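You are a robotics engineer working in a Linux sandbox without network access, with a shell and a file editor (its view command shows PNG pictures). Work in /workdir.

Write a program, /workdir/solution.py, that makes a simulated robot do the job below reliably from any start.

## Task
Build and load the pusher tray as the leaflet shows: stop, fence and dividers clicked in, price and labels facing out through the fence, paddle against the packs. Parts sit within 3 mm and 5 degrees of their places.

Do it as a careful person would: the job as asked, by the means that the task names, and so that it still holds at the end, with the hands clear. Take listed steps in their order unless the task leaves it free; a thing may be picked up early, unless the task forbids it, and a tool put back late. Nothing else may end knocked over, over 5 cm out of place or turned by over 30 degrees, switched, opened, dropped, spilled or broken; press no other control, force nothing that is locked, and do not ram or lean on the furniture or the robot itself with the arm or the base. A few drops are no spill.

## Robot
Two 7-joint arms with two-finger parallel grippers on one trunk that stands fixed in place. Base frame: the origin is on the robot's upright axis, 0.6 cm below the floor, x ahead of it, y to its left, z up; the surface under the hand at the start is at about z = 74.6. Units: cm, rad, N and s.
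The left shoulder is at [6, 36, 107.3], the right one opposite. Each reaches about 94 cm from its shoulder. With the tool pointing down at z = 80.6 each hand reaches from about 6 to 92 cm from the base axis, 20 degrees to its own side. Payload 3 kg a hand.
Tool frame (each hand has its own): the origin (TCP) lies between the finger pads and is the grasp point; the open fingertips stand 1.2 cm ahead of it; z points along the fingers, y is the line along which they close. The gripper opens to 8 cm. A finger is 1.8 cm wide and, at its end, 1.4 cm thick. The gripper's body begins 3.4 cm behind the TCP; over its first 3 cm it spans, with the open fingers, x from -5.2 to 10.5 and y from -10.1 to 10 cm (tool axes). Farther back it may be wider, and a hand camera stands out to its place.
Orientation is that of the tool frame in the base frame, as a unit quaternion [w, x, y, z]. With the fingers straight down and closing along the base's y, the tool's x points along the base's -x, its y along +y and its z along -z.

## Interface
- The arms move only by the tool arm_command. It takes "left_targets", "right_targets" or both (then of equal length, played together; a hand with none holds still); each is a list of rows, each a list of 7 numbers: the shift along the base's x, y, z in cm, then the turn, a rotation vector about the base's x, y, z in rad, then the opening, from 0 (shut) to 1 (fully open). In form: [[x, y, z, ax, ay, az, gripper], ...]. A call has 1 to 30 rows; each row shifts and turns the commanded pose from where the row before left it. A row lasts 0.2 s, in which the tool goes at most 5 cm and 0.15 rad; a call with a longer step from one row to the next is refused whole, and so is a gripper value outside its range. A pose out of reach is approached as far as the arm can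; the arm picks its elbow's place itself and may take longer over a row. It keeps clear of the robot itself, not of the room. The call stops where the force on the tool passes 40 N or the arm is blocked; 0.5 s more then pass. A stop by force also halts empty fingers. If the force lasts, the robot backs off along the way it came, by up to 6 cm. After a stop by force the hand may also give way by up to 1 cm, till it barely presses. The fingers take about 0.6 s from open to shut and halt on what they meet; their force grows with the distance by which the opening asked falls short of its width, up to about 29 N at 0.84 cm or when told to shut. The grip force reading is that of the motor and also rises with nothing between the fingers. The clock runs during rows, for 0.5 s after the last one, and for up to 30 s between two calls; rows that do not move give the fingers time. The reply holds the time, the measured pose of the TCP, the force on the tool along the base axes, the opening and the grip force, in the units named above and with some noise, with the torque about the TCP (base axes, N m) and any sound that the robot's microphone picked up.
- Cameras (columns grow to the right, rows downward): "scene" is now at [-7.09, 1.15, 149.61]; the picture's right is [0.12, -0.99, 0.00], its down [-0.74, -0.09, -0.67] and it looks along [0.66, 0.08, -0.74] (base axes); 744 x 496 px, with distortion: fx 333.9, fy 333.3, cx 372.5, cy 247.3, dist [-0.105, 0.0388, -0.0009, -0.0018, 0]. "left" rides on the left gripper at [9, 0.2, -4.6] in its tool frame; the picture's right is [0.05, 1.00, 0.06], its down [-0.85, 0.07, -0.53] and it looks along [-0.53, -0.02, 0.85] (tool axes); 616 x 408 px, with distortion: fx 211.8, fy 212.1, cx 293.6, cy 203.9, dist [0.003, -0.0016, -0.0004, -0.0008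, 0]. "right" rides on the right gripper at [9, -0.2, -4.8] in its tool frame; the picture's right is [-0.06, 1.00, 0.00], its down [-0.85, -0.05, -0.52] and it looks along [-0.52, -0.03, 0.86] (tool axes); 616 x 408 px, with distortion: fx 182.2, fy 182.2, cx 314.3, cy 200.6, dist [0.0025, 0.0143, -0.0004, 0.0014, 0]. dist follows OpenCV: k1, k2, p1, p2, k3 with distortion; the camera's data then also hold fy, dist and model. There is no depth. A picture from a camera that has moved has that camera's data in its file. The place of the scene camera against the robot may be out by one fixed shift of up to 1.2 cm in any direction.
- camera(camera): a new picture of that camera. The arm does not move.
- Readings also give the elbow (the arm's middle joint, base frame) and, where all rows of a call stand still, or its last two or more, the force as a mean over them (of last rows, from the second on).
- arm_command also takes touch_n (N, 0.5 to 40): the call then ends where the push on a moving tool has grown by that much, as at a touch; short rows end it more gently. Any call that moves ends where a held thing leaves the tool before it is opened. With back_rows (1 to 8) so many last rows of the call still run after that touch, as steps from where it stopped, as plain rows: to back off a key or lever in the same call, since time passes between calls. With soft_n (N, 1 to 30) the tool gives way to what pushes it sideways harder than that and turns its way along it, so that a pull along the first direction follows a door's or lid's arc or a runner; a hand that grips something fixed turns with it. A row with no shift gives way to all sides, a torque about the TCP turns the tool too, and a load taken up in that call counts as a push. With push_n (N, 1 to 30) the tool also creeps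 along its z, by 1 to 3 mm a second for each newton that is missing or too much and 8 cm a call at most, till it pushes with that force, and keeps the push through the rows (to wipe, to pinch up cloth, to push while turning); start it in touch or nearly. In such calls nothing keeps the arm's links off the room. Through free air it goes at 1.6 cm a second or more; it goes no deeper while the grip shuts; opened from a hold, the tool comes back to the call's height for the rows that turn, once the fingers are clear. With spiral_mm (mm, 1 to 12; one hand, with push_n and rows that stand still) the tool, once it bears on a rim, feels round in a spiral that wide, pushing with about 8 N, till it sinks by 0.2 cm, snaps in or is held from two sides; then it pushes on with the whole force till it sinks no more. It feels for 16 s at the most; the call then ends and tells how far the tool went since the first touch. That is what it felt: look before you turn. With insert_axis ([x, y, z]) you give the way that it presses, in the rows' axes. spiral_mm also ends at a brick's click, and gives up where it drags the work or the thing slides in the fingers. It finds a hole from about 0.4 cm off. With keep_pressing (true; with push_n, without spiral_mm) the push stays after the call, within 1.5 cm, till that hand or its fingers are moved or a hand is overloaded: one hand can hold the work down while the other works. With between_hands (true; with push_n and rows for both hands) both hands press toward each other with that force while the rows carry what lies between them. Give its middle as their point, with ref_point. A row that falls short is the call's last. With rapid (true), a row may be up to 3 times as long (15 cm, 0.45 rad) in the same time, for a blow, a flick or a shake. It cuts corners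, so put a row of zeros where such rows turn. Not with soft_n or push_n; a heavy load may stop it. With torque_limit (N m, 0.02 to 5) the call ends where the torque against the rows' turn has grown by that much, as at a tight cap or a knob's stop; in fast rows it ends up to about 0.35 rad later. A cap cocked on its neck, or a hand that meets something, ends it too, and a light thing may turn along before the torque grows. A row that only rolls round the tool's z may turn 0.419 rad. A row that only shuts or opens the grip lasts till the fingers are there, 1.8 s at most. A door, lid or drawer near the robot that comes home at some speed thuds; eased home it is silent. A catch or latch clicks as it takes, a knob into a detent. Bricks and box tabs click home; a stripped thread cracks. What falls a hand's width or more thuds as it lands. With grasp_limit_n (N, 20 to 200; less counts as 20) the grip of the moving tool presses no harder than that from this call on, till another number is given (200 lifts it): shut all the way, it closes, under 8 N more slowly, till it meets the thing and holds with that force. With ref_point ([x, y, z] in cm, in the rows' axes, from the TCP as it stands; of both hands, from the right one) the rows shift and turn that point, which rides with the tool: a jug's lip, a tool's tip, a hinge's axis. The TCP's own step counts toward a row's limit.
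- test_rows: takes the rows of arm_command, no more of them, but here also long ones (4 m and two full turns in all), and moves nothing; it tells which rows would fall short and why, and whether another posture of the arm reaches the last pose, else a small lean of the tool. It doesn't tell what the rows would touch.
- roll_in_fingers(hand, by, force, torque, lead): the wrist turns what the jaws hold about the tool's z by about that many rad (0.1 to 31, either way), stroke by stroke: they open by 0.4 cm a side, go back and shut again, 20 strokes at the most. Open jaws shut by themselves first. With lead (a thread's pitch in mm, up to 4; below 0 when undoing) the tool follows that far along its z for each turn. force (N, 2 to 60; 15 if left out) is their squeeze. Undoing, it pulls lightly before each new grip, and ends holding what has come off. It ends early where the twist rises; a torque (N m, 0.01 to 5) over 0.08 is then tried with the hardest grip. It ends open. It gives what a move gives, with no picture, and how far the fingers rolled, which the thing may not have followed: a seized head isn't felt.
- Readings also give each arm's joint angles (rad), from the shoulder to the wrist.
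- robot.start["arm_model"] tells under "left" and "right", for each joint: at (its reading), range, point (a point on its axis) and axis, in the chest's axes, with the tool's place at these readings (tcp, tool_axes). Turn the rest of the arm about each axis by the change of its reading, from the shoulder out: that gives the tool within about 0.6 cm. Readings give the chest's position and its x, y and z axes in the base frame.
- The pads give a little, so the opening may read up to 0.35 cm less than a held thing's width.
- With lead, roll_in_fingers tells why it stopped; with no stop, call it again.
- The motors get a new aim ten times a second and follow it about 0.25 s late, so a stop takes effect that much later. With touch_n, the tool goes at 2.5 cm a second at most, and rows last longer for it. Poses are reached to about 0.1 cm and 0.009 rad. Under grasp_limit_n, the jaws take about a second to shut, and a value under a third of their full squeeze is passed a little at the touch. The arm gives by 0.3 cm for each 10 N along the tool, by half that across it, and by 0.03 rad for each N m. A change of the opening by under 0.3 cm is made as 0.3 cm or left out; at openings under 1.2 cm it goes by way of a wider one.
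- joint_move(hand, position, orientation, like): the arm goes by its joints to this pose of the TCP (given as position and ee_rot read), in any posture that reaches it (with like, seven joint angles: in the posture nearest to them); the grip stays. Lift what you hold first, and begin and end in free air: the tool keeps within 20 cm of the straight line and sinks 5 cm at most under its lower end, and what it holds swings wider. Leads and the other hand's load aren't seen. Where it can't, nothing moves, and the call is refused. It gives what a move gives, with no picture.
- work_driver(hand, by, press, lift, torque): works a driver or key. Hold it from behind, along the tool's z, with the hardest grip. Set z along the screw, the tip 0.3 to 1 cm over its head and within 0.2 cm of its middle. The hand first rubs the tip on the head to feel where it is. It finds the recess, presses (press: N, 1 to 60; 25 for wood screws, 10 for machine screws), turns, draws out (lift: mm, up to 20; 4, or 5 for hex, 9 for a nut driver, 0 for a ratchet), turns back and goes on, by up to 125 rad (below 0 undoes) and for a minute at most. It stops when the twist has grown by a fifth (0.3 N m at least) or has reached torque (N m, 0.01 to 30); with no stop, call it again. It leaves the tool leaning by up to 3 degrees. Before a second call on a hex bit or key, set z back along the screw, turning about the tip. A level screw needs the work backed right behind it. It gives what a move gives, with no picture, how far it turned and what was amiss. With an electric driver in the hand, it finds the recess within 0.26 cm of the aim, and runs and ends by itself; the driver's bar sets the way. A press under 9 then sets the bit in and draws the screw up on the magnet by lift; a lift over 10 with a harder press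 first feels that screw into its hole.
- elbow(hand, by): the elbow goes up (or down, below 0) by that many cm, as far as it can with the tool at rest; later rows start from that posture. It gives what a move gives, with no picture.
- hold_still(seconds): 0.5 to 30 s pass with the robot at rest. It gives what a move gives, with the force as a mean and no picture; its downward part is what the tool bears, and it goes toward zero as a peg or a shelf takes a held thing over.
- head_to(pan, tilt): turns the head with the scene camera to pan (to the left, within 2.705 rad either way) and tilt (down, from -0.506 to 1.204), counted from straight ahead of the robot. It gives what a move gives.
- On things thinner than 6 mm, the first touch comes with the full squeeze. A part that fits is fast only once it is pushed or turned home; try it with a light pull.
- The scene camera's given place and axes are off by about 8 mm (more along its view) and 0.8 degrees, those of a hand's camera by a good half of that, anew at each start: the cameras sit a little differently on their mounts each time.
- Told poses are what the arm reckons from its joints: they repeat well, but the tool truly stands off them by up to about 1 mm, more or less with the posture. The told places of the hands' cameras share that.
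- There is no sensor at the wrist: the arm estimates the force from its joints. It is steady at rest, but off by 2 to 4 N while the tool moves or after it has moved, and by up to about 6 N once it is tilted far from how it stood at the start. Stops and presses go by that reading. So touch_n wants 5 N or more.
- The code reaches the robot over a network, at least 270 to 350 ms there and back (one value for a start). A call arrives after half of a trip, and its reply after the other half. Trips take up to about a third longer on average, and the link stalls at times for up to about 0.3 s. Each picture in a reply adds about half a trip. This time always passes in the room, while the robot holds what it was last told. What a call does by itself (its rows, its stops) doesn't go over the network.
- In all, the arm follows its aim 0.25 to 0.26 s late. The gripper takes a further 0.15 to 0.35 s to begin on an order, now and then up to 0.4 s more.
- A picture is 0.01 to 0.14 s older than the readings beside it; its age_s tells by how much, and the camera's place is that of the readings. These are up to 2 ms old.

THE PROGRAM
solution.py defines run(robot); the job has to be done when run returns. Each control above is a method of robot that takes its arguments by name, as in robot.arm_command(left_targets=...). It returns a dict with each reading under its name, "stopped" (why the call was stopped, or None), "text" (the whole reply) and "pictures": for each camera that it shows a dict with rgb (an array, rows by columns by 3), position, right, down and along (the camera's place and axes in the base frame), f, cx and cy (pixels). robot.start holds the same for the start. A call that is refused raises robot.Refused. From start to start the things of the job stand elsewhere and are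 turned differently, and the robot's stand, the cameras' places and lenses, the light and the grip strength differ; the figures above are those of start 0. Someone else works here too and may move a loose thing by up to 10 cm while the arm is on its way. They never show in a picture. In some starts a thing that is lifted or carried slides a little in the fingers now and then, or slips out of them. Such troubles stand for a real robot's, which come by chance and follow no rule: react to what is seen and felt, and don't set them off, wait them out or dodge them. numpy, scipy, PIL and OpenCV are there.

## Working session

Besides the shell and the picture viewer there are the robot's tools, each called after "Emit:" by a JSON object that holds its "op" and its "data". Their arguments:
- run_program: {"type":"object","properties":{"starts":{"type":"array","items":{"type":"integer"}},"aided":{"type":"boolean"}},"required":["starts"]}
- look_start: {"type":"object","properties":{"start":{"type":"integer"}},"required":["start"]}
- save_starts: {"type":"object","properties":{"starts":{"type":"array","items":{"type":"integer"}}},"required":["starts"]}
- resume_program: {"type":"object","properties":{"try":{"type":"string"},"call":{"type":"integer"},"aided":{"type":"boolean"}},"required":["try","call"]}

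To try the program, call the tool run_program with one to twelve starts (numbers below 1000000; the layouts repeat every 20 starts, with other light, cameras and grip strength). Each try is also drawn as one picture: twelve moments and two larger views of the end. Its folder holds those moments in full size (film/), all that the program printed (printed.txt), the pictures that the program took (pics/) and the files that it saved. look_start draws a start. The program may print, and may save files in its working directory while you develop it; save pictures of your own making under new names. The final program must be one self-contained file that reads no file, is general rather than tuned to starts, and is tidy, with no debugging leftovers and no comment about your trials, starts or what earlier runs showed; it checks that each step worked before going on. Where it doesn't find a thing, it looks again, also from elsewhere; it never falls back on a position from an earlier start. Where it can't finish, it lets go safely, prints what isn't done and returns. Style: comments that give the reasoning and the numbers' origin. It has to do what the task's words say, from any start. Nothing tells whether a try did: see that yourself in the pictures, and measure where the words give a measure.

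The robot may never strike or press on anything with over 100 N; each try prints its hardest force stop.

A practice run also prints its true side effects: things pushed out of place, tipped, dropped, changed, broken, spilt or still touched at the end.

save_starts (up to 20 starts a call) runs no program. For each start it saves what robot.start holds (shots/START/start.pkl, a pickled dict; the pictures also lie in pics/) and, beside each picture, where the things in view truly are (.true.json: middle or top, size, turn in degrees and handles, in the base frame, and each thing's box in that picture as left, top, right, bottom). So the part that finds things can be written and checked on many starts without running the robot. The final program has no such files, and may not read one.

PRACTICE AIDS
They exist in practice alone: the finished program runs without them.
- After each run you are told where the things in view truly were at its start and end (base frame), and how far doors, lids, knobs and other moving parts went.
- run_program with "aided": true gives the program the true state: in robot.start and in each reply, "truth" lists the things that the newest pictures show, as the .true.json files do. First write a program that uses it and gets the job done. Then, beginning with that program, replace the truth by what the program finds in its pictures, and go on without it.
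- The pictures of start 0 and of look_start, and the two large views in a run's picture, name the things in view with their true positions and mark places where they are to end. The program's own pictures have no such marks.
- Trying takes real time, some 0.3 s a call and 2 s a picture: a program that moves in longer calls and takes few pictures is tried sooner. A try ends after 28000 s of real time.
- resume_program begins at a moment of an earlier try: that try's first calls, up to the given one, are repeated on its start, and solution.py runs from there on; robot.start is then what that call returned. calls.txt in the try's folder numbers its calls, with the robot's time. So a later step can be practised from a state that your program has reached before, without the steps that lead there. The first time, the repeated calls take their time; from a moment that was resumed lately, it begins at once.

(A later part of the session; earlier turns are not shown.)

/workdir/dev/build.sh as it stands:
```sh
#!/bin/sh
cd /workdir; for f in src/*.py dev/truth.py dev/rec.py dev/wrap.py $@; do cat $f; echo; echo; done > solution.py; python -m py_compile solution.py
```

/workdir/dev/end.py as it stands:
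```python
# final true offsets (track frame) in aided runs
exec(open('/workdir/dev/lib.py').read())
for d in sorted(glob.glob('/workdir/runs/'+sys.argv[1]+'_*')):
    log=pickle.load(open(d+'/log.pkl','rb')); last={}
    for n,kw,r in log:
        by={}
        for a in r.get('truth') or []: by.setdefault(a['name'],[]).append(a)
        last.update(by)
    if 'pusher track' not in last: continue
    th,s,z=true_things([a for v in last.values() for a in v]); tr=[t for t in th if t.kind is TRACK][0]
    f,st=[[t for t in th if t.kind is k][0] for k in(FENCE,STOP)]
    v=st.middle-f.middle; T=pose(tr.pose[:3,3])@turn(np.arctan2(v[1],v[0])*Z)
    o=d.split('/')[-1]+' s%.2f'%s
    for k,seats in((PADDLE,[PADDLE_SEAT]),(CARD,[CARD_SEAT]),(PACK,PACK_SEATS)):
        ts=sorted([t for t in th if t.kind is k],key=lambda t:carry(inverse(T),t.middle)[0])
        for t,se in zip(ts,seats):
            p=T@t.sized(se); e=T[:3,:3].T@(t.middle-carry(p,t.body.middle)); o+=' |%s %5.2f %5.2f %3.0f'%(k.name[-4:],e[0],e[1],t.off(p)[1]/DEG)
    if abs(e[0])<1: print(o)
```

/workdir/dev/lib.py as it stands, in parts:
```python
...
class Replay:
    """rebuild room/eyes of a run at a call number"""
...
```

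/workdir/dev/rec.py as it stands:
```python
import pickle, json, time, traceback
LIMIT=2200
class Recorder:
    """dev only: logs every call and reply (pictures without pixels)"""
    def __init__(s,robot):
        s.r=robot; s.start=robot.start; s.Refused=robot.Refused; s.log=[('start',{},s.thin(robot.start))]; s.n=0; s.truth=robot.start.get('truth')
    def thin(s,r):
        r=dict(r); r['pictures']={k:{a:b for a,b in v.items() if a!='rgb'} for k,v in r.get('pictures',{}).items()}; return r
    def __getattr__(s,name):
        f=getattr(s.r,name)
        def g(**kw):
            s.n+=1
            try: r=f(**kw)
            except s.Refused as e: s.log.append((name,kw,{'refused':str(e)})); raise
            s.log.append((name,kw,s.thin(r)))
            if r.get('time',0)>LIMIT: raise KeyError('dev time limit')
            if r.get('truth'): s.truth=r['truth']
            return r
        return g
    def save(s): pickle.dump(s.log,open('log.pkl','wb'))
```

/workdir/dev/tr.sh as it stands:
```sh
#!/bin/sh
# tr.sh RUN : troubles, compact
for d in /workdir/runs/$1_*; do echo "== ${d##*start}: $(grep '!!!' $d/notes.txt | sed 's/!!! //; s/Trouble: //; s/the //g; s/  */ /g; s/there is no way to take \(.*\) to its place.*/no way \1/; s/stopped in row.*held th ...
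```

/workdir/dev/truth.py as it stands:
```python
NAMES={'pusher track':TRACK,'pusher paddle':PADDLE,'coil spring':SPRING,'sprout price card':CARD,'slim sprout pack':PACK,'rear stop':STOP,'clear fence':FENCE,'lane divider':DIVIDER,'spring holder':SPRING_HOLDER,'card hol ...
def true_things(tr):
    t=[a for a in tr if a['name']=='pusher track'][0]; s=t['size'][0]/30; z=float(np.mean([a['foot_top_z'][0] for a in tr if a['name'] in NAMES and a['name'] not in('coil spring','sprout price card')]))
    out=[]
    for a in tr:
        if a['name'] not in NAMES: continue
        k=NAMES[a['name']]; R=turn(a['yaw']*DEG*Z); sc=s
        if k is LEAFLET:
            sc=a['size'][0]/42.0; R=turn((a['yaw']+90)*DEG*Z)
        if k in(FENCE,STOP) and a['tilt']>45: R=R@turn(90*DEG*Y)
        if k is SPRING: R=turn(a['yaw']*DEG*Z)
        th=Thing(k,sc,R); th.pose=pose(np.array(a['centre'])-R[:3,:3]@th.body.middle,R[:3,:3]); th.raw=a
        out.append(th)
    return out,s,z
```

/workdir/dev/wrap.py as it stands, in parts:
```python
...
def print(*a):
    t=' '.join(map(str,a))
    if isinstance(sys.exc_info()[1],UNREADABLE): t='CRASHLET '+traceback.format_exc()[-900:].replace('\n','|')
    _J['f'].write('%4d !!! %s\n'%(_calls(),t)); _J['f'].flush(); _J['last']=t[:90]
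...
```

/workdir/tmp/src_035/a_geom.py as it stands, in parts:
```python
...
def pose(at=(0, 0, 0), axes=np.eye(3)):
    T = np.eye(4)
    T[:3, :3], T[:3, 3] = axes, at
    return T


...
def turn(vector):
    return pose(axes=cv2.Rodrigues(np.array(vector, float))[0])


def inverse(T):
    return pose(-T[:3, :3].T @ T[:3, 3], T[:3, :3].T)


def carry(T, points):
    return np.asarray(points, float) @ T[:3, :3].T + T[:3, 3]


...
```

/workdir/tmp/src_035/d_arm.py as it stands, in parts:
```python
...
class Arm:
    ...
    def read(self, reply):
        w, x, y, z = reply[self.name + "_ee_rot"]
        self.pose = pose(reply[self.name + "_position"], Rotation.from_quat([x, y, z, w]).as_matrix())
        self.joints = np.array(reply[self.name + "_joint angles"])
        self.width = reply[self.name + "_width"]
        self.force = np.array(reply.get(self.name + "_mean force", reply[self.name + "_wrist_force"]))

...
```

Emit:
{"op": "run_program", "data": {"starts": [200,201,202,203,204,205,206,207,208,209]}}

```text
start 200: the program ran to its end; ended at 1169 s after 646 calls; force stops 0; side effects: none; picture: runs/035_start200/film.png
truly, at the start (base frame, cm): pusher track middle [60.4, -0.3, 75.6], turned -83.0 degrees; pusher paddle middle [78.4, -19.3, 78.1], turned 46.0 degrees; coil spring middle [63.2, -31.2, 76.6], turned 59.0 degrees; sprout price card middle [75.1, 23.3, 77.6], turned -34.0 degrees; slim sprout pack middle [50.5, -27.5, 79.3], turned 103.0 degrees; slim sprout pack middle [60.1, 25.1, 79.3], turned -77.0 degrees; slim sprout pack middle [45.5, 35.7, 79.3], turned -173.0 degrees; rear stop middle [78.8, -30.3, 75.4], turned -10.0 degrees; clear fence middle [44.3, 22.5, 75.2], turned -92.0 degrees; lane divider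 middle [44.7, -2.5, 77.3], turned -85.0 degrees; lane divider middle [49.3, -5.3, 77.3], turned -93.0 degrees; spring holder middle [63.2, -31.2, 75.4], turned -121.0 degrees; card holder middle [75.0, 23.1, 75.4], turned -34.0 degrees
truly, at the end (base frame, cm): pusher track middle [60.4, -0.3, 75.6], turned -83.0 degrees; pusher paddle middle [60.9, -3.7, 79.3], turned -83.0 degrees; coil spring middle [61.0, -4.4, 78.3], turned 97.0 degrees; sprout price card middle [58.7, 13.2, 79.2], turned -173.0 degrees; slim sprout pack middle [60.2, 1.0, 81.2], turned -173.0 degrees; slim sprout pack middle [59.1, 10.3, 81.2], turned -173.0 degrees; slim sprout pack middle [59.7, 5.5, 81.2], turned -173.0 degrees; rear stop middle [61.9, -11.8, 76.9], turned 97.0 degrees; clear fence middle [58.7, 13.2, 77.4], turned -83.0 degrees; lane divider middle [55.0, 0.2, 77.9], turned -83.0 degrees; lane divider middle [65.6, 1.6, 77.9], turned -83.0 degrees; plum middle [43.5, 91.3, 77.6], turned 93.0 degrees
Trouble: stopped (right hand): the held thing left the tool; the commanded pose is now the measured one
The tray is built and loaded.

start 201: the program ran to its end; ended at 1095 s after 594 calls; force stops 0; side effects: none; picture: runs/035_start201/film.png
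truly, at the start (base frame, cm): pusher track middle [44.3, -5.5, 74.1], turned -81.0 degrees; pusher paddle middle [63.8, -25.8, 76.7], turned -41.0 degrees; coil spring middle [41.6, -30.0, 75.1], turned 99.0 degrees; sprout price card middle [44.5, 21.4, 76.2], turned -74.0 degrees; slim sprout pack middle [56.7, 20.3, 77.8], turned 26.0 degrees; slim sprout pack middle [27.0, -22.2, 77.8], turned -92.0 degrees; slim sprout pack middle [54.1, 33.5, 77.8], turned -99.0 degrees; rear stop middle [52.4, -30.6, 73.9], turned 73.0 degrees; clear fence middle [38.5, 20.0, 73.7], turned 10.0 degrees; lane divider middle [27.5, -4.1, 75.8], turned -95.0 degrees; lane divider middle [32.4, -12.5, 75.8], turned -88.0 degrees; spring holder middle [41.6, -30.0, 73.9], turned -81.0 degrees; card holder middle [44.4, 21.3, 73.9], turned -74.0 degrees; leaflet middle [74.7, 6.3, 85.7], turned -97.0 degrees
truly, at the end (base frame, cm): pusher track middle [44.4, -5.6, 74.1], turned -81.0 degrees; pusher paddle middle [44.9, -8.9, 77.8], turned -81.0 degrees; coil spring middle [45.0, -9.5, 76.8], turned 99.0 degrees; sprout price card middle [42.3, 7.7, 77.8], turned -171.0 degrees; slim sprout pack middle [42.7, 4.7, 79.7], turned -171.0 degrees; slim sprout pack middle [44.1, -4.2, 79.7], turned -171.0 degrees; slim sprout pack middle [43.4, 0.2, 79.7], turned -171.0 degrees; rear stop middle [46.2, -17.0, 75.4], turned -81.0 degrees; clear fence middle [42.3, 7.7, 75.9], turned 99.0 degrees; lane divider middle [39.0, -5.3, 76.4], turned -81.0 degrees; lane divider middle [49.4, -3.7, 76.4], turned -81.0 degrees; plum middle [40.7, 89.7, 76.1], turned -9.0 degrees; plum middle [47.5, 89.7, 76.1], turned 81.0 degrees
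Trouble: the divider has slipped out of the fingers
The tray is built and loaded.

start 202: the program ran to its end; ended at 1148 s after 607 calls; force stops 0; side effects: none; picture: runs/035_start202/film.png
truly, at the start (base frame, cm): pusher track middle [55.9, -15.9, 74.5], turned -109.0 degrees; pusher paddle middle [74.0, 26.7, 77.0], turned -111.0 degrees; coil spring middle [48.8, -38.5, 75.5], turned 89.0 degrees; sprout price card middle [58.8, -38.3, 76.6], turned 76.0 degrees; slim sprout pack middle [71.8, 5.0, 78.2], turned 64.0 degrees; slim sprout pack middle [54.7, 7.2, 78.2], turned -51.0 degrees; slim sprout pack middle [34.6, -30.9, 78.2], turned 78.0 degrees; rear stop middle [64.3, -46.1, 74.3], turned 111.0 degrees; clear fence middle [44.5, 6.9, 74.1], turned -59.0 degrees; lane divider middle [37.0, -12.0, 76.2], turned -86.0 degrees; lane divider middle [43.4, -15.5, 76.2], turned -108.0 degrees; spring holder middle [48.8, -38.5, 74.3], turned -91.0 degrees; card holder middle [58.9, -38.4, 74.3], turned 76.0 degrees; leaflet middle [84.7, -22.9, 87.6], turned -96.0 degrees
truly, at the end (base frame, cm): pusher track middle [56.0, -15.8, 74.5], turned -109.0 degrees; pusher paddle middle [54.9, -18.9, 78.2], turned -109.0 degrees; coil spring middle [54.7, -19.6, 77.2], turned 71.0 degrees; sprout price card middle [60.3, -3.0, 78.1], turned 161.0 degrees; slim sprout pack middle [56.4, -14.5, 80.1], turned 161.0 degrees; slim sprout pack middle [59.4, -5.7, 80.1], turned 161.0 degrees; slim sprout pack middle [57.8, -10.2, 80.1], turned 161.0 degrees; rear stop middle [52.2, -26.8, 75.8], turned -109.0 degrees; clear fence middle [60.3, -3.0, 76.3], turned 71.0 degrees; lane divider middle [51.3, -13.0, 76.8], turned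 -109.0 degrees; lane divider middle [61.3, -16.4, 76.8], turned -109.0 degrees; plum middle [60.7, 78.1, 76.5], turned -16.0 degrees; spring holder middle [48.8, -38.5, 74.3], turned -91.0 degrees
The tray is built and loaded.

start 203: the program ran to its end; ended at 1468 s after 735 calls; force stops 0; side effects: none; picture: runs/035_start203/film.png
truly, at the start (base frame, cm): pusher track middle [72.9, -3.4, 75.6], turned 102.0 degrees; pusher paddle middle [83.4, -32.8, 78.4], turned 178.0 degrees; coil spring middle [62.7, -25.3, 76.7], turned -81.0 degrees; sprout price card middle [79.3, 40.4, 77.9], turned 66.0 degrees; slim sprout pack middle [79.9, 24.1, 79.7], turned -103.0 degrees; slim sprout pack middle [70.6, 23.8, 79.7], turned 140.0 degrees; slim sprout pack middle [53.2, -30.7, 79.7], turned -132.0 degrees; rear stop middle [63.5, -39.6, 75.5], turned -93.0 degrees; clear fence middle [56.6, 22.9, 75.2], turned -40.0 degrees; lane divider middle [49.0, 7.1, 77.5], turned -88.0 degrees; lane divider middle [55.2, -4.3, 77.5], turned -90.0 degrees; spring holder middle [62.7, -25.3, 75.5], turned -82.0 degrees; card holder middle [79.4, 40.4, 75.5], turned 66.0 degrees
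truly, at the end (base frame, cm): pusher track middle [72.8, -3.1, 75.6], turned 102.0 degrees; pusher paddle middle [72.0, 0.5, 79.7], turned 101.0 degrees; coil spring middle [71.9, 1.3, 78.7], turned -79.0 degrees; sprout price card middle [75.8, -17.6, 79.6], turned 12.0 degrees; slim sprout pack middle [73.5, -9.5, 81.8], turned 11.0 degrees; slim sprout pack middle [75.0, -14.2, 81.8], turned 12.0 degrees; slim sprout pack middle [73.1, -4.6, 81.8], turned 11.0 degrees; rear stop middle [70.2, 9.2, 77.1], turned -78.0 degrees; clear fence middle [75.8, -17.6, 77.6], turned 102.0 degrees; lane divider middle [78.7, -3.2, 78.1], turned -78.0 degrees; lane divider middle [67.4, -5.6, 78.1], turned -78.0 degrees
Trouble: the left arm fell short
The tray is built and loaded.

start 204: the program ran to its end; ended at 5526 s after 2088 calls; force stops 1, the hardest at 89 N; side effects: none; picture: runs/035_start204/film.png
truly, at the start (base frame, cm): pusher track middle [57.0, -1.7, 75.8], turned -113.0 degrees; pusher paddle middle [69.8, 35.4, 78.6], turned 55.0 degrees; coil spring middle [48.3, -28.0, 76.9], turned 88.0 degrees; sprout price card middle [37.5, -23.7, 78.1], turned -110.0 degrees; slim sprout pack middle [74.9, 21.2, 79.8], turned 179.0 degrees; slim sprout pack middle [55.4, 23.2, 79.8], turned -138.0 degrees; slim sprout pack middle [62.1, -24.8, 79.8], turned -67.0 degrees; rear stop middle [48.2, -40.6, 75.6], turned -165.0 degrees; clear fence middle [41.3, 28.2, 75.4], turned 120.0 degrees; lane divider middle [36.8, 3.3, 77.6], turned -94.0 degrees; lane divider middle [43.7, 4.1, 77.6], turned -96.0 degrees; spring holder middle [48.3, -28.0, 75.6], turned -92.0 degrees; card holder middle [37.4, -23.7, 75.6], turned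 -110.0 degrees; leaflet middle [81.3, -9.0, 88.6], turned -92.0 degrees
truly, at the end (base frame, cm): pusher track middle [57.0, -1.7, 75.8], turned -113.0 degrees; pusher paddle middle [55.5, -5.3, 79.9], turned -114.0 degrees; coil spring middle [55.0, -6.1, 78.8], turned 66.0 degrees; sprout price card middle [37.5, -23.7, 78.1], turned -110.0 degrees; slim sprout pack middle [74.9, 21.2, 79.8], turned 179.0 degrees; slim sprout pack middle [55.4, 23.2, 79.8], turned -138.0 degrees; slim sprout pack middle [68.7, -35.2, 79.8], turned 149.0 degrees; rear stop middle [48.2, -40.6, 75.6], turned -165.0 degrees; clear fence middle [41.3, 28.2, 75.4], turned 120.0 degrees; lane divider middle [36.8, 3.3, 77.6], turned -94.0 degrees; lane divider middle [43.7, 4.1, 77.6], turned -96.0 degrees
Trouble: the paddle has slipped out of the fingers
Trouble: could not get hold of the fence
Trouble: could not get hold of the fence
Trouble: could not get hold of the fence
Trouble: could not get hold of the fence
Trouble: could not get hold of the fence
Trouble: could not get hold of the fence
Trouble: could not get hold of the fence
Trouble: could not get hold of the fence
Trouble: could not get hold of the fence
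Trouble: could not get hold of the fence
Not done: click the fence in; click the stop in; put the price card in; leave the card's holder where it was; click the first divider in; click the second divider in; push the paddle back; load the front pack; load the rear pack; load the middle pack; push the paddle against the packs; find every part in its place

start 205: the program ran to its end; ended at 802 s after 404 calls; force stops 0; side effects: none; picture: runs/035_start205/film.png
truly, at the start (base frame, cm): pusher track middle [66.4, -9.7, 74.3], turned -75.0 degrees; pusher paddle middle [69.6, -30.8, 76.9], turned -145.0 degrees; coil spring middle [62.9, -35.7, 75.3], turned 103.0 degrees; sprout price card middle [55.4, 25.0, 76.4], turned 28.0 degrees; slim sprout pack middle [57.1, 14.2, 78.1], turned 128.0 degrees; slim sprout pack middle [49.9, -35.4, 78.1], turned 121.0 degrees; slim sprout pack middle [55.8, 35.0, 78.1], turned -124.0 degrees; rear stop middle [81.0, -44.0, 74.1], turned 157.0 degrees; clear fence middle [42.1, 16.5, 73.9], turned -79.0 degrees; lane divider middle [45.7, -10.5, 76.0], turned -86.0 degrees; lane divider middle [54.0, -4.1, 76.0], turned -80.0 degrees; spring holder middle [62.9, -35.7, 74.1], turned -80.0 degrees; card holder middle [55.4, 24.9, 74.1], turned 28.0 degrees; leaflet middle [89.0, -8.2, 85.7], turned -75.0 degrees
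truly, at the end (base frame, cm): pusher track middle [66.5, -9.7, 74.3], turned -75.0 degrees; pusher paddle middle [67.4, -12.9, 78.2], turned -75.0 degrees; coil spring middle [67.7, -13.8, 77.1], turned 105.0 degrees; sprout price card middle [61.8, 20.9, 73.4], turned -169.0 degrees; slim sprout pack middle [80.4, -46.4, 78.1], turned 60.0 degrees; slim sprout pack middle [49.9, -35.4, 78.1], turned 121.0 degrees; slim sprout pack middle [55.8, 35.0, 78.1], turned -124.0 degrees; rear stop middle [69.7, -21.3, 75.6], turned -74.0 degrees; clear fence middle [62.7, 3.8, 76.1], turned 106.0 degrees; lane divider middle [45.7, -10.5, 76.0], turned -86.0 degrees; lane divider middle [54.0, -4.1, 76.0], turned -80.0 degrees; plum middle [41.3, 80.6, 76.3], turned 0.0 degrees; plum middle [48.0, 81.7, 76.3], turned 91.0 degrees; plum middle [46.8, 88.4, 76.3], turned -106.0 degrees
Trouble: stopped (right hand): the held thing left the tool; the commanded pose is now the measured one
Trouble: there is no way to take the price card to its place as it lies
Trouble: there is no way to take the price card to its place as it lies
Trouble: there is no way to take the price card to its place as it lies
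Trouble: there is no way to take the price card to its place as it lies
Trouble: there is no way to take the price card to its place as it lies
Trouble: there is no way to take the price card to its place as it lies
Trouble: there is no way to take the price card to its place as it lies
Trouble: there is no way to take the price card to its place as it lies
Trouble: there is no way to take the price card to its place as it lies
Not done: put the price card in; leave the card's holder where it was; click the first divider in; click the second divider in; push the paddle back; load the front pack; load the rear pack; load the middle pack; push the paddle against the packs; find every part in its place

start 206: the program ran to its end; ended at 1632 s after 789 calls; force stops 0; side effects: none; picture: runs/035_start206/film.png
truly, at the start (base frame, cm): pusher track middle [56.0, 1.2, 75.1], turned -81.0 degrees; pusher paddle middle [59.6, -26.7, 77.9], turned 53.0 degrees; coil spring middle [45.4, -30.8, 76.2], turned 90.0 degrees; sprout price card middle [52.7, 25.9, 77.4], turned -92.0 degrees; slim sprout pack middle [60.3, 24.8, 79.1], turned 93.0 degrees; slim sprout pack middle [34.5, -29.5, 79.1], turned -90.0 degrees; slim sprout pack middle [53.0, 39.8, 79.1], turned -60.0 degrees; rear stop middle [59.2, -36.0, 74.9], turned 40.0 degrees; clear fence middle [36.3, 19.7, 74.7], turned 153.0 degrees; lane divider middle [37.0, -9.1, 76.9], turned -95.0 degrees; lane divider middle [43.7, -0.3, 76.9], turned -85.0 degrees; card holder middle [52.5, 25.9, 74.9], turned -92.0 degrees; spring holder middle [45.4, -30.8, 74.9], turned -90.0 degrees; leaflet middle [81.0, 5.5, 87.1], turned -93.0 degrees
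truly, at the end (base frame, cm): pusher track middle [56.0, 1.2, 75.1], turned -80.0 degrees; pusher paddle middle [56.6, -2.3, 79.2], turned -81.0 degrees; coil spring middle [56.7, -3.0, 78.1], turned 99.0 degrees; sprout price card middle [53.5, 15.7, 79.1], turned -171.0 degrees; slim sprout pack middle [54.1, 12.7, 81.2], turned -170.0 degrees; slim sprout pack middle [55.6, 2.7, 81.2], turned -171.0 degrees; slim sprout pack middle [54.8, 7.6, 81.2], turned -171.0 degrees; rear stop middle [58.1, -11.2, 76.5], turned -80.0 degrees; clear fence middle [53.5, 15.8, 77.1], turned -80.0 degrees; lane divider middle [50.1, 1.5, 77.6], turned -80.0 degrees; lane divider middle [61.5, 3.4, 77.6], turned -80.0 degrees
Trouble: the paddle has slipped out of the fingers
Trouble: stopped in row 5 (right hand): the held thing left the tool; the commanded pose is now the measured one
Trouble: the pack has slipped out of the fingers
Trouble: stopped (left hand): the held thing left the tool; the commanded pose is now the measured one
Trouble: there is no way to take the pack to its place as it lies
Trouble: there is no way to take the pack to its place as it lies
The tray is built and loaded.

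start 207: the program ran to its end; ended at 1145 s after 578 calls; force stops 0; side effects: none; picture: runs/035_start207/film.png
truly, at the start (base frame, cm): pusher track middle [48.0, -9.2, 74.1], turned -93.0 degrees; pusher paddle middle [51.7, -31.0, 76.8], turned 113.0 degrees; coil spring middle [40.5, -34.7, 75.2], turned 95.0 degrees; sprout price card middle [33.4, -34.8, 76.3], turned -68.0 degrees; slim sprout pack middle [55.5, 12.9, 78.0], turned 0.0 degrees; slim sprout pack middle [49.0, 22.0, 78.0], turned 23.0 degrees; slim sprout pack middle [57.9, 34.4, 78.0], turned -110.0 degrees; rear stop middle [32.6, 16.7, 74.0], turned -120.0 degrees; clear fence middle [60.3, -40.1, 73.7], turned 97.0 degrees; lane divider middle [28.0, -13.9, 75.9], turned -91.0 degrees; lane divider middle [32.4, -4.5, 75.9], turned -92.0 degrees; spring holder middle [40.5, -34.7, 74.0], turned -85.0 degrees; card holder middle [33.2, -34.8, 74.0], turned -68.0 degrees; leaflet middle [71.5, -5.4, 85.5], turned -92.0 degrees
truly, at the end (base frame, cm): pusher track middle [48.1, -9.1, 74.1], turned -93.0 degrees; pusher paddle middle [47.9, -12.6, 78.1], turned -93.0 degrees; coil spring middle [47.9, -13.3, 77.0], turned 87.0 degrees; sprout price card middle [48.8, 5.2, 78.0], turned 177.0 degrees; slim sprout pack middle [48.5, 2.1, 80.0], turned 177.0 degrees; slim sprout pack middle [48.1, -7.7, 80.0], turned 177.0 degrees; slim sprout pack middle [48.4, -2.9, 80.0], turned 177.0 degrees; rear stop middle [47.4, -21.2, 75.5], turned -93.0 degrees; clear fence middle [48.8, 5.1, 76.0], turned -93.0 degrees; lane divider middle [42.6, -7.6, 76.6], turned -93.0 degrees; lane divider middle [53.7, -8.1, 76.6], turned -93.0 degrees; plum middle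 [50.3, 85.4, 76.1], turned 81.0 degrees
The tray is built and loaded.

start 208: the program ran to its end; ended at 1183 s after 623 calls; force stops 0; side effects: none; picture: runs/035_start208/film.png
truly, at the start (base frame, cm): pusher track middle [51.4, 3.5, 74.0], turned -93.0 degrees; pusher paddle middle [60.3, -15.4, 76.4], turned -35.0 degrees; coil spring middle [50.5, -25.3, 74.9], turned 88.0 degrees; sprout price card middle [39.4, -25.3, 75.9], turned -120.0 degrees; slim sprout pack middle [74.4, 28.4, 77.5], turned 124.0 degrees; slim sprout pack middle [53.6, 25.0, 77.5], turned 88.0 degrees; slim sprout pack middle [60.0, 40.9, 77.5], turned 44.0 degrees; rear stop middle [38.9, 28.1, 73.8], turned 40.0 degrees; clear fence middle [58.1, -42.2, 73.6], turned 41.0 degrees; lane divider middle [34.5, 5.6, 75.6], turned -101.0 degrees; lane divider middle [39.8, 1.1, 75.6], turned -83.0 degrees; spring holder middle [50.5, -25.3, 73.8], turned -92.0 degrees; card holder middle [39.2, -25.2, 73.8], turned -120.0 degrees; leaflet middle [82.3, -3.4, 86.7], turned -98.0 degrees
truly, at the end (base frame, cm): pusher track middle [51.5, 3.4, 74.0], turned -93.0 degrees; pusher paddle middle [51.3, 0.2, 77.5], turned -93.0 degrees; coil spring middle [51.2, -0.4, 76.6], turned 87.0 degrees; sprout price card middle [52.2, 16.3, 77.5], turned 176.0 degrees; slim sprout pack middle [51.5, 4.8, 79.3], turned 177.0 degrees; slim sprout pack middle [52.0, 13.5, 79.3], turned 177.0 degrees; slim sprout pack middle [51.8, 9.1, 79.3], turned 177.0 degrees; rear stop middle [50.9, -7.6, 75.2], turned -93.0 degrees; clear fence middle [52.2, 16.3, 75.7], turned 87.0 degrees; lane divider middle [46.5, 4.8, 76.2], turned -93.0 degrees; lane divider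 middle [56.6, 4.2, 76.2], turned 87.0 degrees
Trouble: the left arm fell short
The tray is built and loaded.

start 209: the program ran to its end; ended at 1236 s after 676 calls; force stops 0; side effects: none; picture: runs/035_start209/film.png
truly, at the start (base frame, cm): pusher track middle [55.8, 5.4, 74.5], turned 80.0 degrees; pusher paddle middle [32.6, -15.1, 77.2], turned -15.0 degrees; coil spring middle [43.6, -21.6, 75.5], turned 60.0 degrees; sprout price card middle [63.3, 40.9, 76.7], turned 17.0 degrees; slim sprout pack middle [80.0, 27.8, 78.5], turned -164.0 degrees; slim sprout pack middle [66.5, 28.0, 78.5], turned -90.0 degrees; slim sprout pack middle [57.4, -22.5, 78.5], turned -48.0 degrees; rear stop middle [46.3, 33.4, 74.3], turned -156.0 degrees; clear fence middle [53.8, -35.2, 74.1], turned -131.0 degrees; lane divider middle [35.9, 15.3, 76.3], turned -99.0 degrees; lane divider middle [43.2, 11.3, 76.3], turned -103.0 degrees; spring holder middle [43.6, -21.6, 74.3], turned -120.0 degrees; leaflet middle [78.6, -7.3, 87.0], turned -100.0 degrees; card holder middle [63.4, 40.8, 74.3], turned 17.0 degrees
truly, at the end (base frame, cm): pusher track middle [55.8, 5.4, 74.5], turned 80.0 degrees; pusher paddle middle [56.5, 9.0, 78.5], turned 79.0 degrees; coil spring middle [56.6, 9.8, 77.5], turned 79.0 degrees; sprout price card middle [53.1, -9.0, 78.4], turned -10.0 degrees; slim sprout pack middle [55.5, 4.0, 80.5], turned -11.0 degrees; slim sprout pack middle [54.5, -0.8, 80.5], turned -11.0 degrees; slim sprout pack middle [53.7, -5.9, 80.5], turned -10.0 degrees; rear stop middle [58.0, 17.7, 75.9], turned -100.0 degrees; clear fence middle [53.2, -9.0, 76.4], turned 80.0 degrees; lane divider middle [61.2, 3.1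, 76.9], turned -100.0 degrees; lane divider middle [49.9, 5.2, 76.9], turned -100.0 degrees; lemon name plate middle [38.9, -91.7, 79.1], turned -100.0 degrees; kiwi name plate middle [43.7, -92.6, 80.2], turned -100.0 degrees; lime name plate middle [34.0, -90.9, 78.0], turned -100.0 degrees; avocado name plate middle [29.2, -90.0, 76.9], turned -100.0 degrees
The tray is built and loaded.
```

```bash
cd /workdir && cp solution.py tmp/solution_035.py && sh dev/build.sh && ls runs/035_start204 && grep -n -i "force" runs/035_start204/calls.txt | grep -i "limit\|passed" | head -3 | cut -c1-250; head -3 runs/035_start204/calls.txt | cut -c1-200
```

```text
calls.txt
film
film.png
pics
printed.txt
solution.py
1 0.9 s arm_command
2 3.4 s joint_move
3 4.5 s arm_command
```

Emit:
{"op": "run_program", "data": {"starts": [203,204,205], "aided": true}}

```text
start 203: the program ran to its end; ended at 1475 s after 785 calls; force stops 0; side effects: none; picture: runs/036_start203/film.png
truly, at the start (base frame, cm): pusher track middle [72.9, -3.4, 75.6], turned 102.0 degrees; pusher paddle middle [83.4, -32.8, 78.4], turned 178.0 degrees; coil spring middle [62.7, -25.3, 76.7], turned -81.0 degrees; sprout price card middle [79.3, 40.4, 77.9], turned 66.0 degrees; slim sprout pack middle [79.9, 24.1, 79.7], turned -103.0 degrees; slim sprout pack middle [70.6, 23.8, 79.7], turned 140.0 degrees; slim sprout pack middle [53.2, -30.7, 79.7], turned -132.0 degrees; rear stop middle [63.5, -39.6, 75.5], turned -93.0 degrees; clear fence middle [56.6, 22.9, 75.2], turned -40.0 degrees; lane divider middle [49.0, 7.1, 77.5], turned -88.0 degrees; lane divider middle [55.2, -4.3, 77.5], turned -90.0 degrees; spring holder middle [62.7, -25.3, 75.5], turned -82.0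 degrees; card holder middle [79.4, 40.4, 75.5], turned 66.0 degrees
truly, at the end (base frame, cm): pusher track middle [72.9, -3.4, 75.6], turned 102.0 degrees; pusher paddle middle [72.1, 0.2, 79.7], turned 102.0 degrees; coil spring middle [72.0, 0.9, 78.7], turned -78.0 degrees; sprout price card middle [76.0, -17.8, 79.6], turned 12.0 degrees; slim sprout pack middle [75.3, -14.4, 81.8], turned 12.0 degrees; slim sprout pack middle [73.3, -4.8, 81.8], turned 12.0 degrees; slim sprout pack middle [74.2, -9.6, 81.8], turned 12.0 degrees; rear stop middle [70.3, 8.9, 77.1], turned -78.0 degrees; clear fence middle [76.0, -17.8, 77.6], turned 102.0 degrees; lane divider middle [78.8, -3.5, 78.1], turned -78.0 degrees; lane divider middle [67.5, -5.9, 78.1], turned -78.0 degrees
Not done: find every part in its place

start 204: the program ran to its end; ended at 2208 s after 870 calls; force stops 0; side effects: none; picture: runs/036_start204/film.png
truly, at the start (base frame, cm): pusher track middle [57.0, -1.7, 75.8], turned -113.0 degrees; pusher paddle middle [69.8, 35.4, 78.6], turned 55.0 degrees; coil spring middle [48.3, -28.0, 76.9], turned 88.0 degrees; sprout price card middle [37.5, -23.7, 78.1], turned -110.0 degrees; slim sprout pack middle [74.9, 21.2, 79.8], turned 179.0 degrees; slim sprout pack middle [55.4, 23.2, 79.8], turned -138.0 degrees; slim sprout pack middle [62.1, -24.8, 79.8], turned -67.0 degrees; rear stop middle [48.2, -40.6, 75.6], turned -165.0 degrees; clear fence middle [41.3, 28.2, 75.4], turned 120.0 degrees; lane divider middle [36.8, 3.3, 77.6], turned -94.0 degrees; lane divider middle [43.7, 4.1, 77.6], turned -96.0 degrees; spring holder middle [48.3, -28.0, 75.6], turned -92.0 degrees; card holder middle [37.4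, -23.7, 75.6], turned -110.0 degrees; leaflet middle [81.3, -9.0, 88.6], turned -92.0 degrees
truly, at the end (base frame, cm): pusher track middle [57.0, -1.7, 75.8], turned -113.0 degrees; pusher paddle middle [55.5, -5.2, 79.9], turned -114.0 degrees; coil spring middle [55.1, -6.0, 78.8], turned 67.0 degrees; sprout price card middle [37.5, -23.7, 78.1], turned -110.0 degrees; slim sprout pack middle [74.9, 21.2, 79.8], turned 179.0 degrees; slim sprout pack middle [55.4, 23.2, 79.8], turned -138.0 degrees; slim sprout pack middle [68.7, -35.2, 79.8], turned 150.0 degrees; rear stop middle [48.2, -40.6, 75.6], turned -165.0 degrees; clear fence middle [41.3, 28.2, 75.4], turned 120.0 degrees; lane divider middle [36.8, 3.3, 77.6], turned -94.0 degrees; lane divider middle [43.7, 4.1, 77.6], turned -96.0 degrees
CRASH 8, in park|    if arm.parked() or self.travel(arm, arm.parking):|

start 205: the program ran to its end; ended at 1953 s after 892 calls; force stops 0; side effects: none; picture: runs/036_start205/film.png
truly, at the start (base frame, cm): pusher track middle [66.4, -9.7, 74.3], turned -75.0 degrees; pusher paddle middle [69.6, -30.8, 76.9], turned -145.0 degrees; coil spring middle [62.9, -35.7, 75.3], turned 103.0 degrees; sprout price card middle [55.4, 25.0, 76.4], turned 28.0 degrees; slim sprout pack middle [57.1, 14.2, 78.1], turned 128.0 degrees; slim sprout pack middle [49.9, -35.4, 78.1], turned 121.0 degrees; slim sprout pack middle [55.8, 35.0, 78.1], turned -124.0 degrees; rear stop middle [81.0, -44.0, 74.1], turned 157.0 degrees; clear fence middle [42.1, 16.5, 73.9], turned -79.0 degrees; lane divider middle [45.7, -10.5, 76.0], turned -86.0 degrees; lane divider middle [54.0, -4.1, 76.0], turned -80.0 degrees; spring holder middle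 [62.9, -35.7, 74.1], turned -80.0 degrees; card holder middle [55.4, 24.9, 74.1], turned 28.0 degrees; leaflet middle [89.0, -8.2, 85.7], turned -75.0 degrees
truly, at the end (base frame, cm): pusher track middle [66.5, -9.7, 74.3], turned -75.0 degrees; pusher paddle middle [67.4, -13.1, 78.2], turned -76.0 degrees; coil spring middle [67.6, -13.7, 77.1], turned 104.0 degrees; sprout price card middle [62.8, 3.8, 78.1], turned -165.0 degrees; slim sprout pack middle [63.6, 0.9, 80.1], turned -165.0 degrees; slim sprout pack middle [65.0, -3.8, 80.1], turned -166.0 degrees; slim sprout pack middle [66.2, -8.3, 80.1], turned -166.0 degrees; rear stop middle [69.6, -21.3, 75.6], turned -75.0 degrees; clear fence middle [62.8, 3.8, 76.1], turned 105.0 degrees; lane divider middle [60.9, -10.0, 76.6], turned -75.0 degrees; lane divider middle [71.5, -7.1, 76.6], turned -75.0 degrees; plum middle [41.3, 80.6, 76.3], turned 0.0 degrees; plum middle [48.0, 81.7, 76.3], turned 91.0 degrees; plum middle [46.8, 88.4, 76.3], turned -106.0 degrees
The tray is built and loaded.
```

```bash
cd /workdir; sh dev/tr.sh 036 44; grep -n "fence" runs/036_start204/notes.txt | head -12 | cut -d: -f2- | sed 's/  */ /g' | cut -c1-120; echo; sed -n '/STEP click_in/,$p' runs/036_start204/notes.txt | head -16 | sed 's/  */ /g' | cut -c1-120; echo; sed -n '/STEP inspect/,$p' runs/036_start203/notes.txt | head -14 | sed 's/  */ /g' | cut -c1-120; OMP_NUM_THREADS=1 python dev/end.py 036
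```

```text
== 203:  247 left arm fell short; 670 pack is not in its seat; 679 pack is not in its seat; 688 pack is not in its seat; 697 pack is not in its seat; 706 pack is not in its seat; 715 pack is not in its seat; 723 pack is not in its seat; 731 pack is not in its seat; 739 pack is not in its seat; 747 pack is not in its seat; 749 Not done: find every part in its place
== 204:  339 could not get hold of fence; 519 could not get hold of fence; 699 could not get hold of fence; 826 CRASH 8, in park| if arm.parked() or se
== 205:  134 spring does not go into its seat; 495 pack has slipped out of fingers; 513 fingers missed pack; 533 REAL DROP; 629 no way pack; 650 fingers missed pack; 670 fingers missed pack; 690 fingers missed pack; 710 fingers missed pack; 730 fingers missed pack; 848 The tray is built and loaded.
 46 87 search fence sup 0.64 mer 0.85 err(-0.03 0.02 0.03|180 t90) 
 46 87 search fence sup 0.64 mer 0.85 err(-0.03 0.02 0.03|180 t90) 
 158 336 plan fence 10.75 -1.00 0.00 0.00
 163 352 confirm fence sup 0.53 moved 0.07 0.2 err(-0.09 0.03 0.01|180 t90) 0.78 1.00
 165 357 confirm fence sup 0.29 moved 0.05 0.6 err(-0.09 0.07 -0.02|180 t90) 0.37 0.00
 177 376 search fence sup 0.74 mer 0.92 err(-0.00 0.02 -0.00|180 t90) 
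 177 376 plan fence 10.77 -1.00 0.00 0.00
 182 403 confirm fence sup 0.58 moved 0.06 0.0 err(-0.06 0.02 -0.02|180 t90) 0.80 1.00
 184 409 confirm fence sup 0.33 moved 0.07 0.6 err(-0.04 0.09 -0.04|180 t90) 0.39 0.00
 195 427 search fence sup 0.72 mer 0.92 err(-0.01 0.01 -0.00|180 t90) 
 195 427 plan fence 10.77 -1.00 0.00 0.00
 200 454 confirm fence sup 0.55 moved 0.09 0.0 err(-0.09 0.02 -0.02|180 t90) 0.79 1.00

 158 336 STEP click_in 72.44
 158 336 plan fence 10.75 -1.00 0.00 0.00
 163 352 confirm fence sup 0.53 moved 0.07 0.2 err(-0.09 0.03 0.01|180 t90) 0.78 1.00
 165 357 confirm fence sup 0.29 moved 0.05 0.6 err(-0.09 0.07 -0.02|180 t90) 0.37 0.00
 177 376 search fence sup 0.74 mer 0.92 err(-0.00 0.02 -0.00|180 t90) 
 177 376 plan fence 10.77 -1.00 0.00 0.00
 182 403 confirm fence sup 0.58 moved 0.06 0.0 err(-0.06 0.02 -0.02|180 t90) 0.80 1.00
 184 409 confirm fence sup 0.33 moved 0.07 0.6 err(-0.04 0.09 -0.04|180 t90) 0.39 0.00
 195 427 search fence sup 0.72 mer 0.92 err(-0.01 0.01 -0.00|180 t90) 
 195 427 plan fence 10.77 -1.00 0.00 0.00
 200 454 confirm fence sup 0.55 moved 0.09 0.0 err(-0.09 0.02 -0.02|180 t90) 0.79 1.00
 202 459 confirm fence sup 0.33 moved 0.10 0.5 err(-0.05 0.10 -0.04|180 t90) 0.37 0.00
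 213 477 search fence sup 0.72 mer 0.92 err(0.00 0.01 0.00|180 t90) 
 213 477 plan fence 10.77 -1.00 0.00 0.00
 218 505 confirm fence sup 0.58 moved 0.09 0.2 err(-0.08 0.03 -0.01|180 t90) 0.80 1.00
 220 510 confirm fence sup 0.33 moved 0.08 1.2 err(-0.09 0.11 -0.04|179 t90) 0.39 0.00

 659 1336 STEP inspect 172.98
 660 1336 confirm track sup 0.85 moved 0.01 0.0 err(0.10 0.08 0.03|0 t0) 0.90 0.00
 660 1336 confirm paddle sup 0.70 moved 0.01 0.1 err(0.08 0.03 -0.05|0 t0) 0.80 0.00
 660 1336 confirm spring sup 0.67 moved 0.13 0.0 err(0.05 0.14 -0.04|0 t90) 0.34 0.00
 660 1336 check spring 1.00 0.20 0.00
 661 1336 confirm track sup 0.85 moved 0.00 0.0 err(0.10 0.07 0.03|0 t0) 0.90 0.00
 661 1336 confirm pack sup 0.00 moved 0.00 0.0 err(0.07 -0.18 -0.03|1 t0) -0.05 0.00
 661 1336 check pack 0.00 0.09 0.02
 670 1355 confirm track sup 0.95 moved 0.05 0.0 err(0.05 0.09 0.03|0 t0) 0.94 0.00
 670 1355 confirm pack sup 0.66 moved 0.28 0.9 err(0.00 0.11 -0.03|0 t0) 0.78 1.00
 670 1355 check pack 1.00 0.36 0.01
 670 !!! Trouble: the pack is not in its seat
 672 1358 confirm track sup 0.88 moved 0.09 0.0 err(-0.03 0.08 0.03|0 t0) 0.89 0.00
 672 1358 confirm paddle sup 0.64 moved 0.07 0.0 err(-0.04 0.10 -0.05|1 t0) 0.79 0.00
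036_start203 s1.07 |ddle  0.10  0.03   0 |card  0.04 -0.03   0 |pack  0.35 -0.05   0 |pack  0.14  0.02   0 |pack -0.01 -0.10   0
036_start205 s1.02 |ddle  0.11 -0.02   1 |card  0.03 -0.04   0 |pack  0.04 -0.03   0 |pack  0.06  0.09   1 |pack -0.06  0.08   1
```

```bash
cd /workdir && sed -n '/STEP load_front/,/STEP inspect/p' runs/036_start203/notes.txt | grep -v "confirm  track" | sed 's/  */ /g' | cut -c1-100 | grep -v "confirm paddle\|plan"; ls runs/035_start203/film; ls runs/035_start203/pics | tail -12 | paste -sd' '
```

```text
 519 1063 STEP load_front_pack 152.19
 522 1070 confirm pack sup 0.62 moved 0.10 0.1 err(-0.01 -0.06 -0.04|0 t0) 0.77 1.00
 525 1078 grip pack 0.00 4.93 4.91 -0.02 0.04 -0.01
 535 1099 weigh pack sup 0.60 moved 0.07 1.0 err(0.18 0.01 0.14|2 t0) 0.60 0.56 2.00
 535 1099 load pack sup 0.61 moved 0.07 1.2 err(0.18 0.00 0.15|2 t0) 0.60 0.69
 547 1127 lower pack 0.00 -0.02 -0.09 0.16 1.00
 558 1138 confirm pack sup 0.59 moved 0.09 1.4 err(0.02 0.04 -0.04|0 t0) 0.68 0.28
 558 1138 check pack 1.00 0.09 0.02
 558 1138 STEP load_rear_pack 159.30
 563 1151 confirm pack sup 0.58 moved 0.06 0.8 err(0.09 0.01 -0.01|0 t0) 0.74 1.00
 566 1160 grip pack 0.00 4.90 4.91 0.00 -0.06 0.05
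 574 1173 weigh pack sup 0.64 moved 0.12 0.2 err(0.01 -0.00 0.08|0 t0) 0.64 0.51 2.00
 574 1173 load pack sup 0.65 moved 0.10 0.2 err(0.01 -0.01 0.05|0 t0) 0.64 0.82
 585 1199 lower pack 0.00 0.04 -0.02 0.13 1.00
 596 1210 confirm pack sup 0.65 moved 0.11 0.4 err(0.02 -0.02 -0.03|0 t0) 0.69 0.43
 596 1210 check pack 1.00 0.11 0.01
 596 1210 STEP load_middle_pack 164.83
 600 1221 confirm pack sup 0.63 moved 0.07 0.5 err(0.12 0.18 -0.01|1 t0) 0.74 0.79
 603 1230 grip pack 0.00 4.90 4.91 -0.01 0.00 0.03
 613 1247 weigh pack sup 0.63 moved 0.14 0.9 err(-0.09 0.06 0.07|1 t0) 0.63 0.51 2.00
 613 1247 load pack sup 0.61 moved 0.19 1.1 err(-0.04 0.06 0.03|1 t0) 0.63 0.89
 619 1268 lower pack 0.00 0.00 -0.02 0.03 1.00
 630 1280 confirm pack sup 0.58 moved 0.09 0.4 err(-0.02 0.11 -0.03|0 t0) 0.72 0.99
 630 1280 check pack 1.00 0.09 0.01
 630 1280 STEP move_paddle 170.60
 630 1280 reach paddle 13.40
 647 1318 pushed paddle 2.50 3.00 -0.20 -0.30 -1.30
 650 1323 pushed paddle 2.70 0.34 -0.10 0.50 -0.20
 653 1326 pushed paddle 0.34 -0.04 -0.60 1.90 0.70
 659 1336 check paddle 1.00 0.10 0.00
 659 1336 STEP inspect 172.98
00_0s.png
01_36s.png
02_74s.png
03_186s.png
04_265s.png
05_368s.png
06_503s.png
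07_697s.png
08_952s.png
09_1115s.png
10_1303s.png
11_1468s.png
781_left.json 781_left.png 782_right.json 782_right.png 783_left.json 783_left.png 784_right.json 784_right.png 785_left.json 785_left.png 786_right.json 786_right.png
```

```bash
cd /workdir && cat > tmp/t42.py <<'E'
# true pack places in the track frame over time
exec(open('/workdir/dev/lib.py').read())
r=Replay(sys.argv[1]); lo,hi=int(sys.argv[2]),int(sys.argv[3]); last=None; K={}
for n in range(0,hi):
    tr=r.calls[n][2].get('truth') or []
    if r.calls[n][0]!='camera': continue
    for a in tr: K[a['name']]=a
    if n<lo: continue
    v=np.array(K['rear stop']['centre'])-K['clear fence']['centre']; T=inverse(pose(K['pusher track']['centre'])@turn(np.arctan2(v[1],v[0])*Z))
    P=sorted([tuple(np.round(carry(T,np.array(a['centre'])),1).tolist()) for a in tr if 'pack' in a['name']]); P=[p for p in P if abs(p[1])<2 and abs(p[0])<14]
    if P!=last and P: print(n,P)
    last=P
E
OMP_NUM_THREADS=1 python tmp/t42.py 036:203 550 680; python - <<'E'
import cv2,glob,numpy as np
fs=sorted(glob.glob('/workdir/runs/035_start203/pics/*.png'),key=lambda f:int(f.split('/')[-1].split('_')[0]))[-2:]
cv2.imwrite('/workdir/tmp/m.png',np.hstack([cv2.imread(f)[::-1,::-1] for f in fs]))
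E
```

```text
557 [(-11.3, -0.1, 6.2)]
573 [(-11.3, -0.1, 6.2), (3.7, -0.1, 15.6)]
595 [(-11.3, -0.1, 6.2), (4.0, -0.1, 6.2)]
612 [(-11.3, -0.1, 6.2), (-3.8, -0.3, 15.5), (4.0, -0.1, 6.2)]
629 [(-11.3, -0.1, 6.2), (-3.9, 0.0, 6.2), (4.0, -0.1, 6.2)]
646 [(-11.3, -0.1, 6.2), (-3.9, 0.0, 6.2), (1.5, -0.1, 6.2)]
649 [(-11.3, -0.1, 6.2), (-6.0, 0.1, 6.2), (-1.1, -0.1, 6.2)]
652 [(-11.3, -0.1, 6.2), (-6.3, 0.0, 6.2), (-1.5, -0.1, 6.2)]
```

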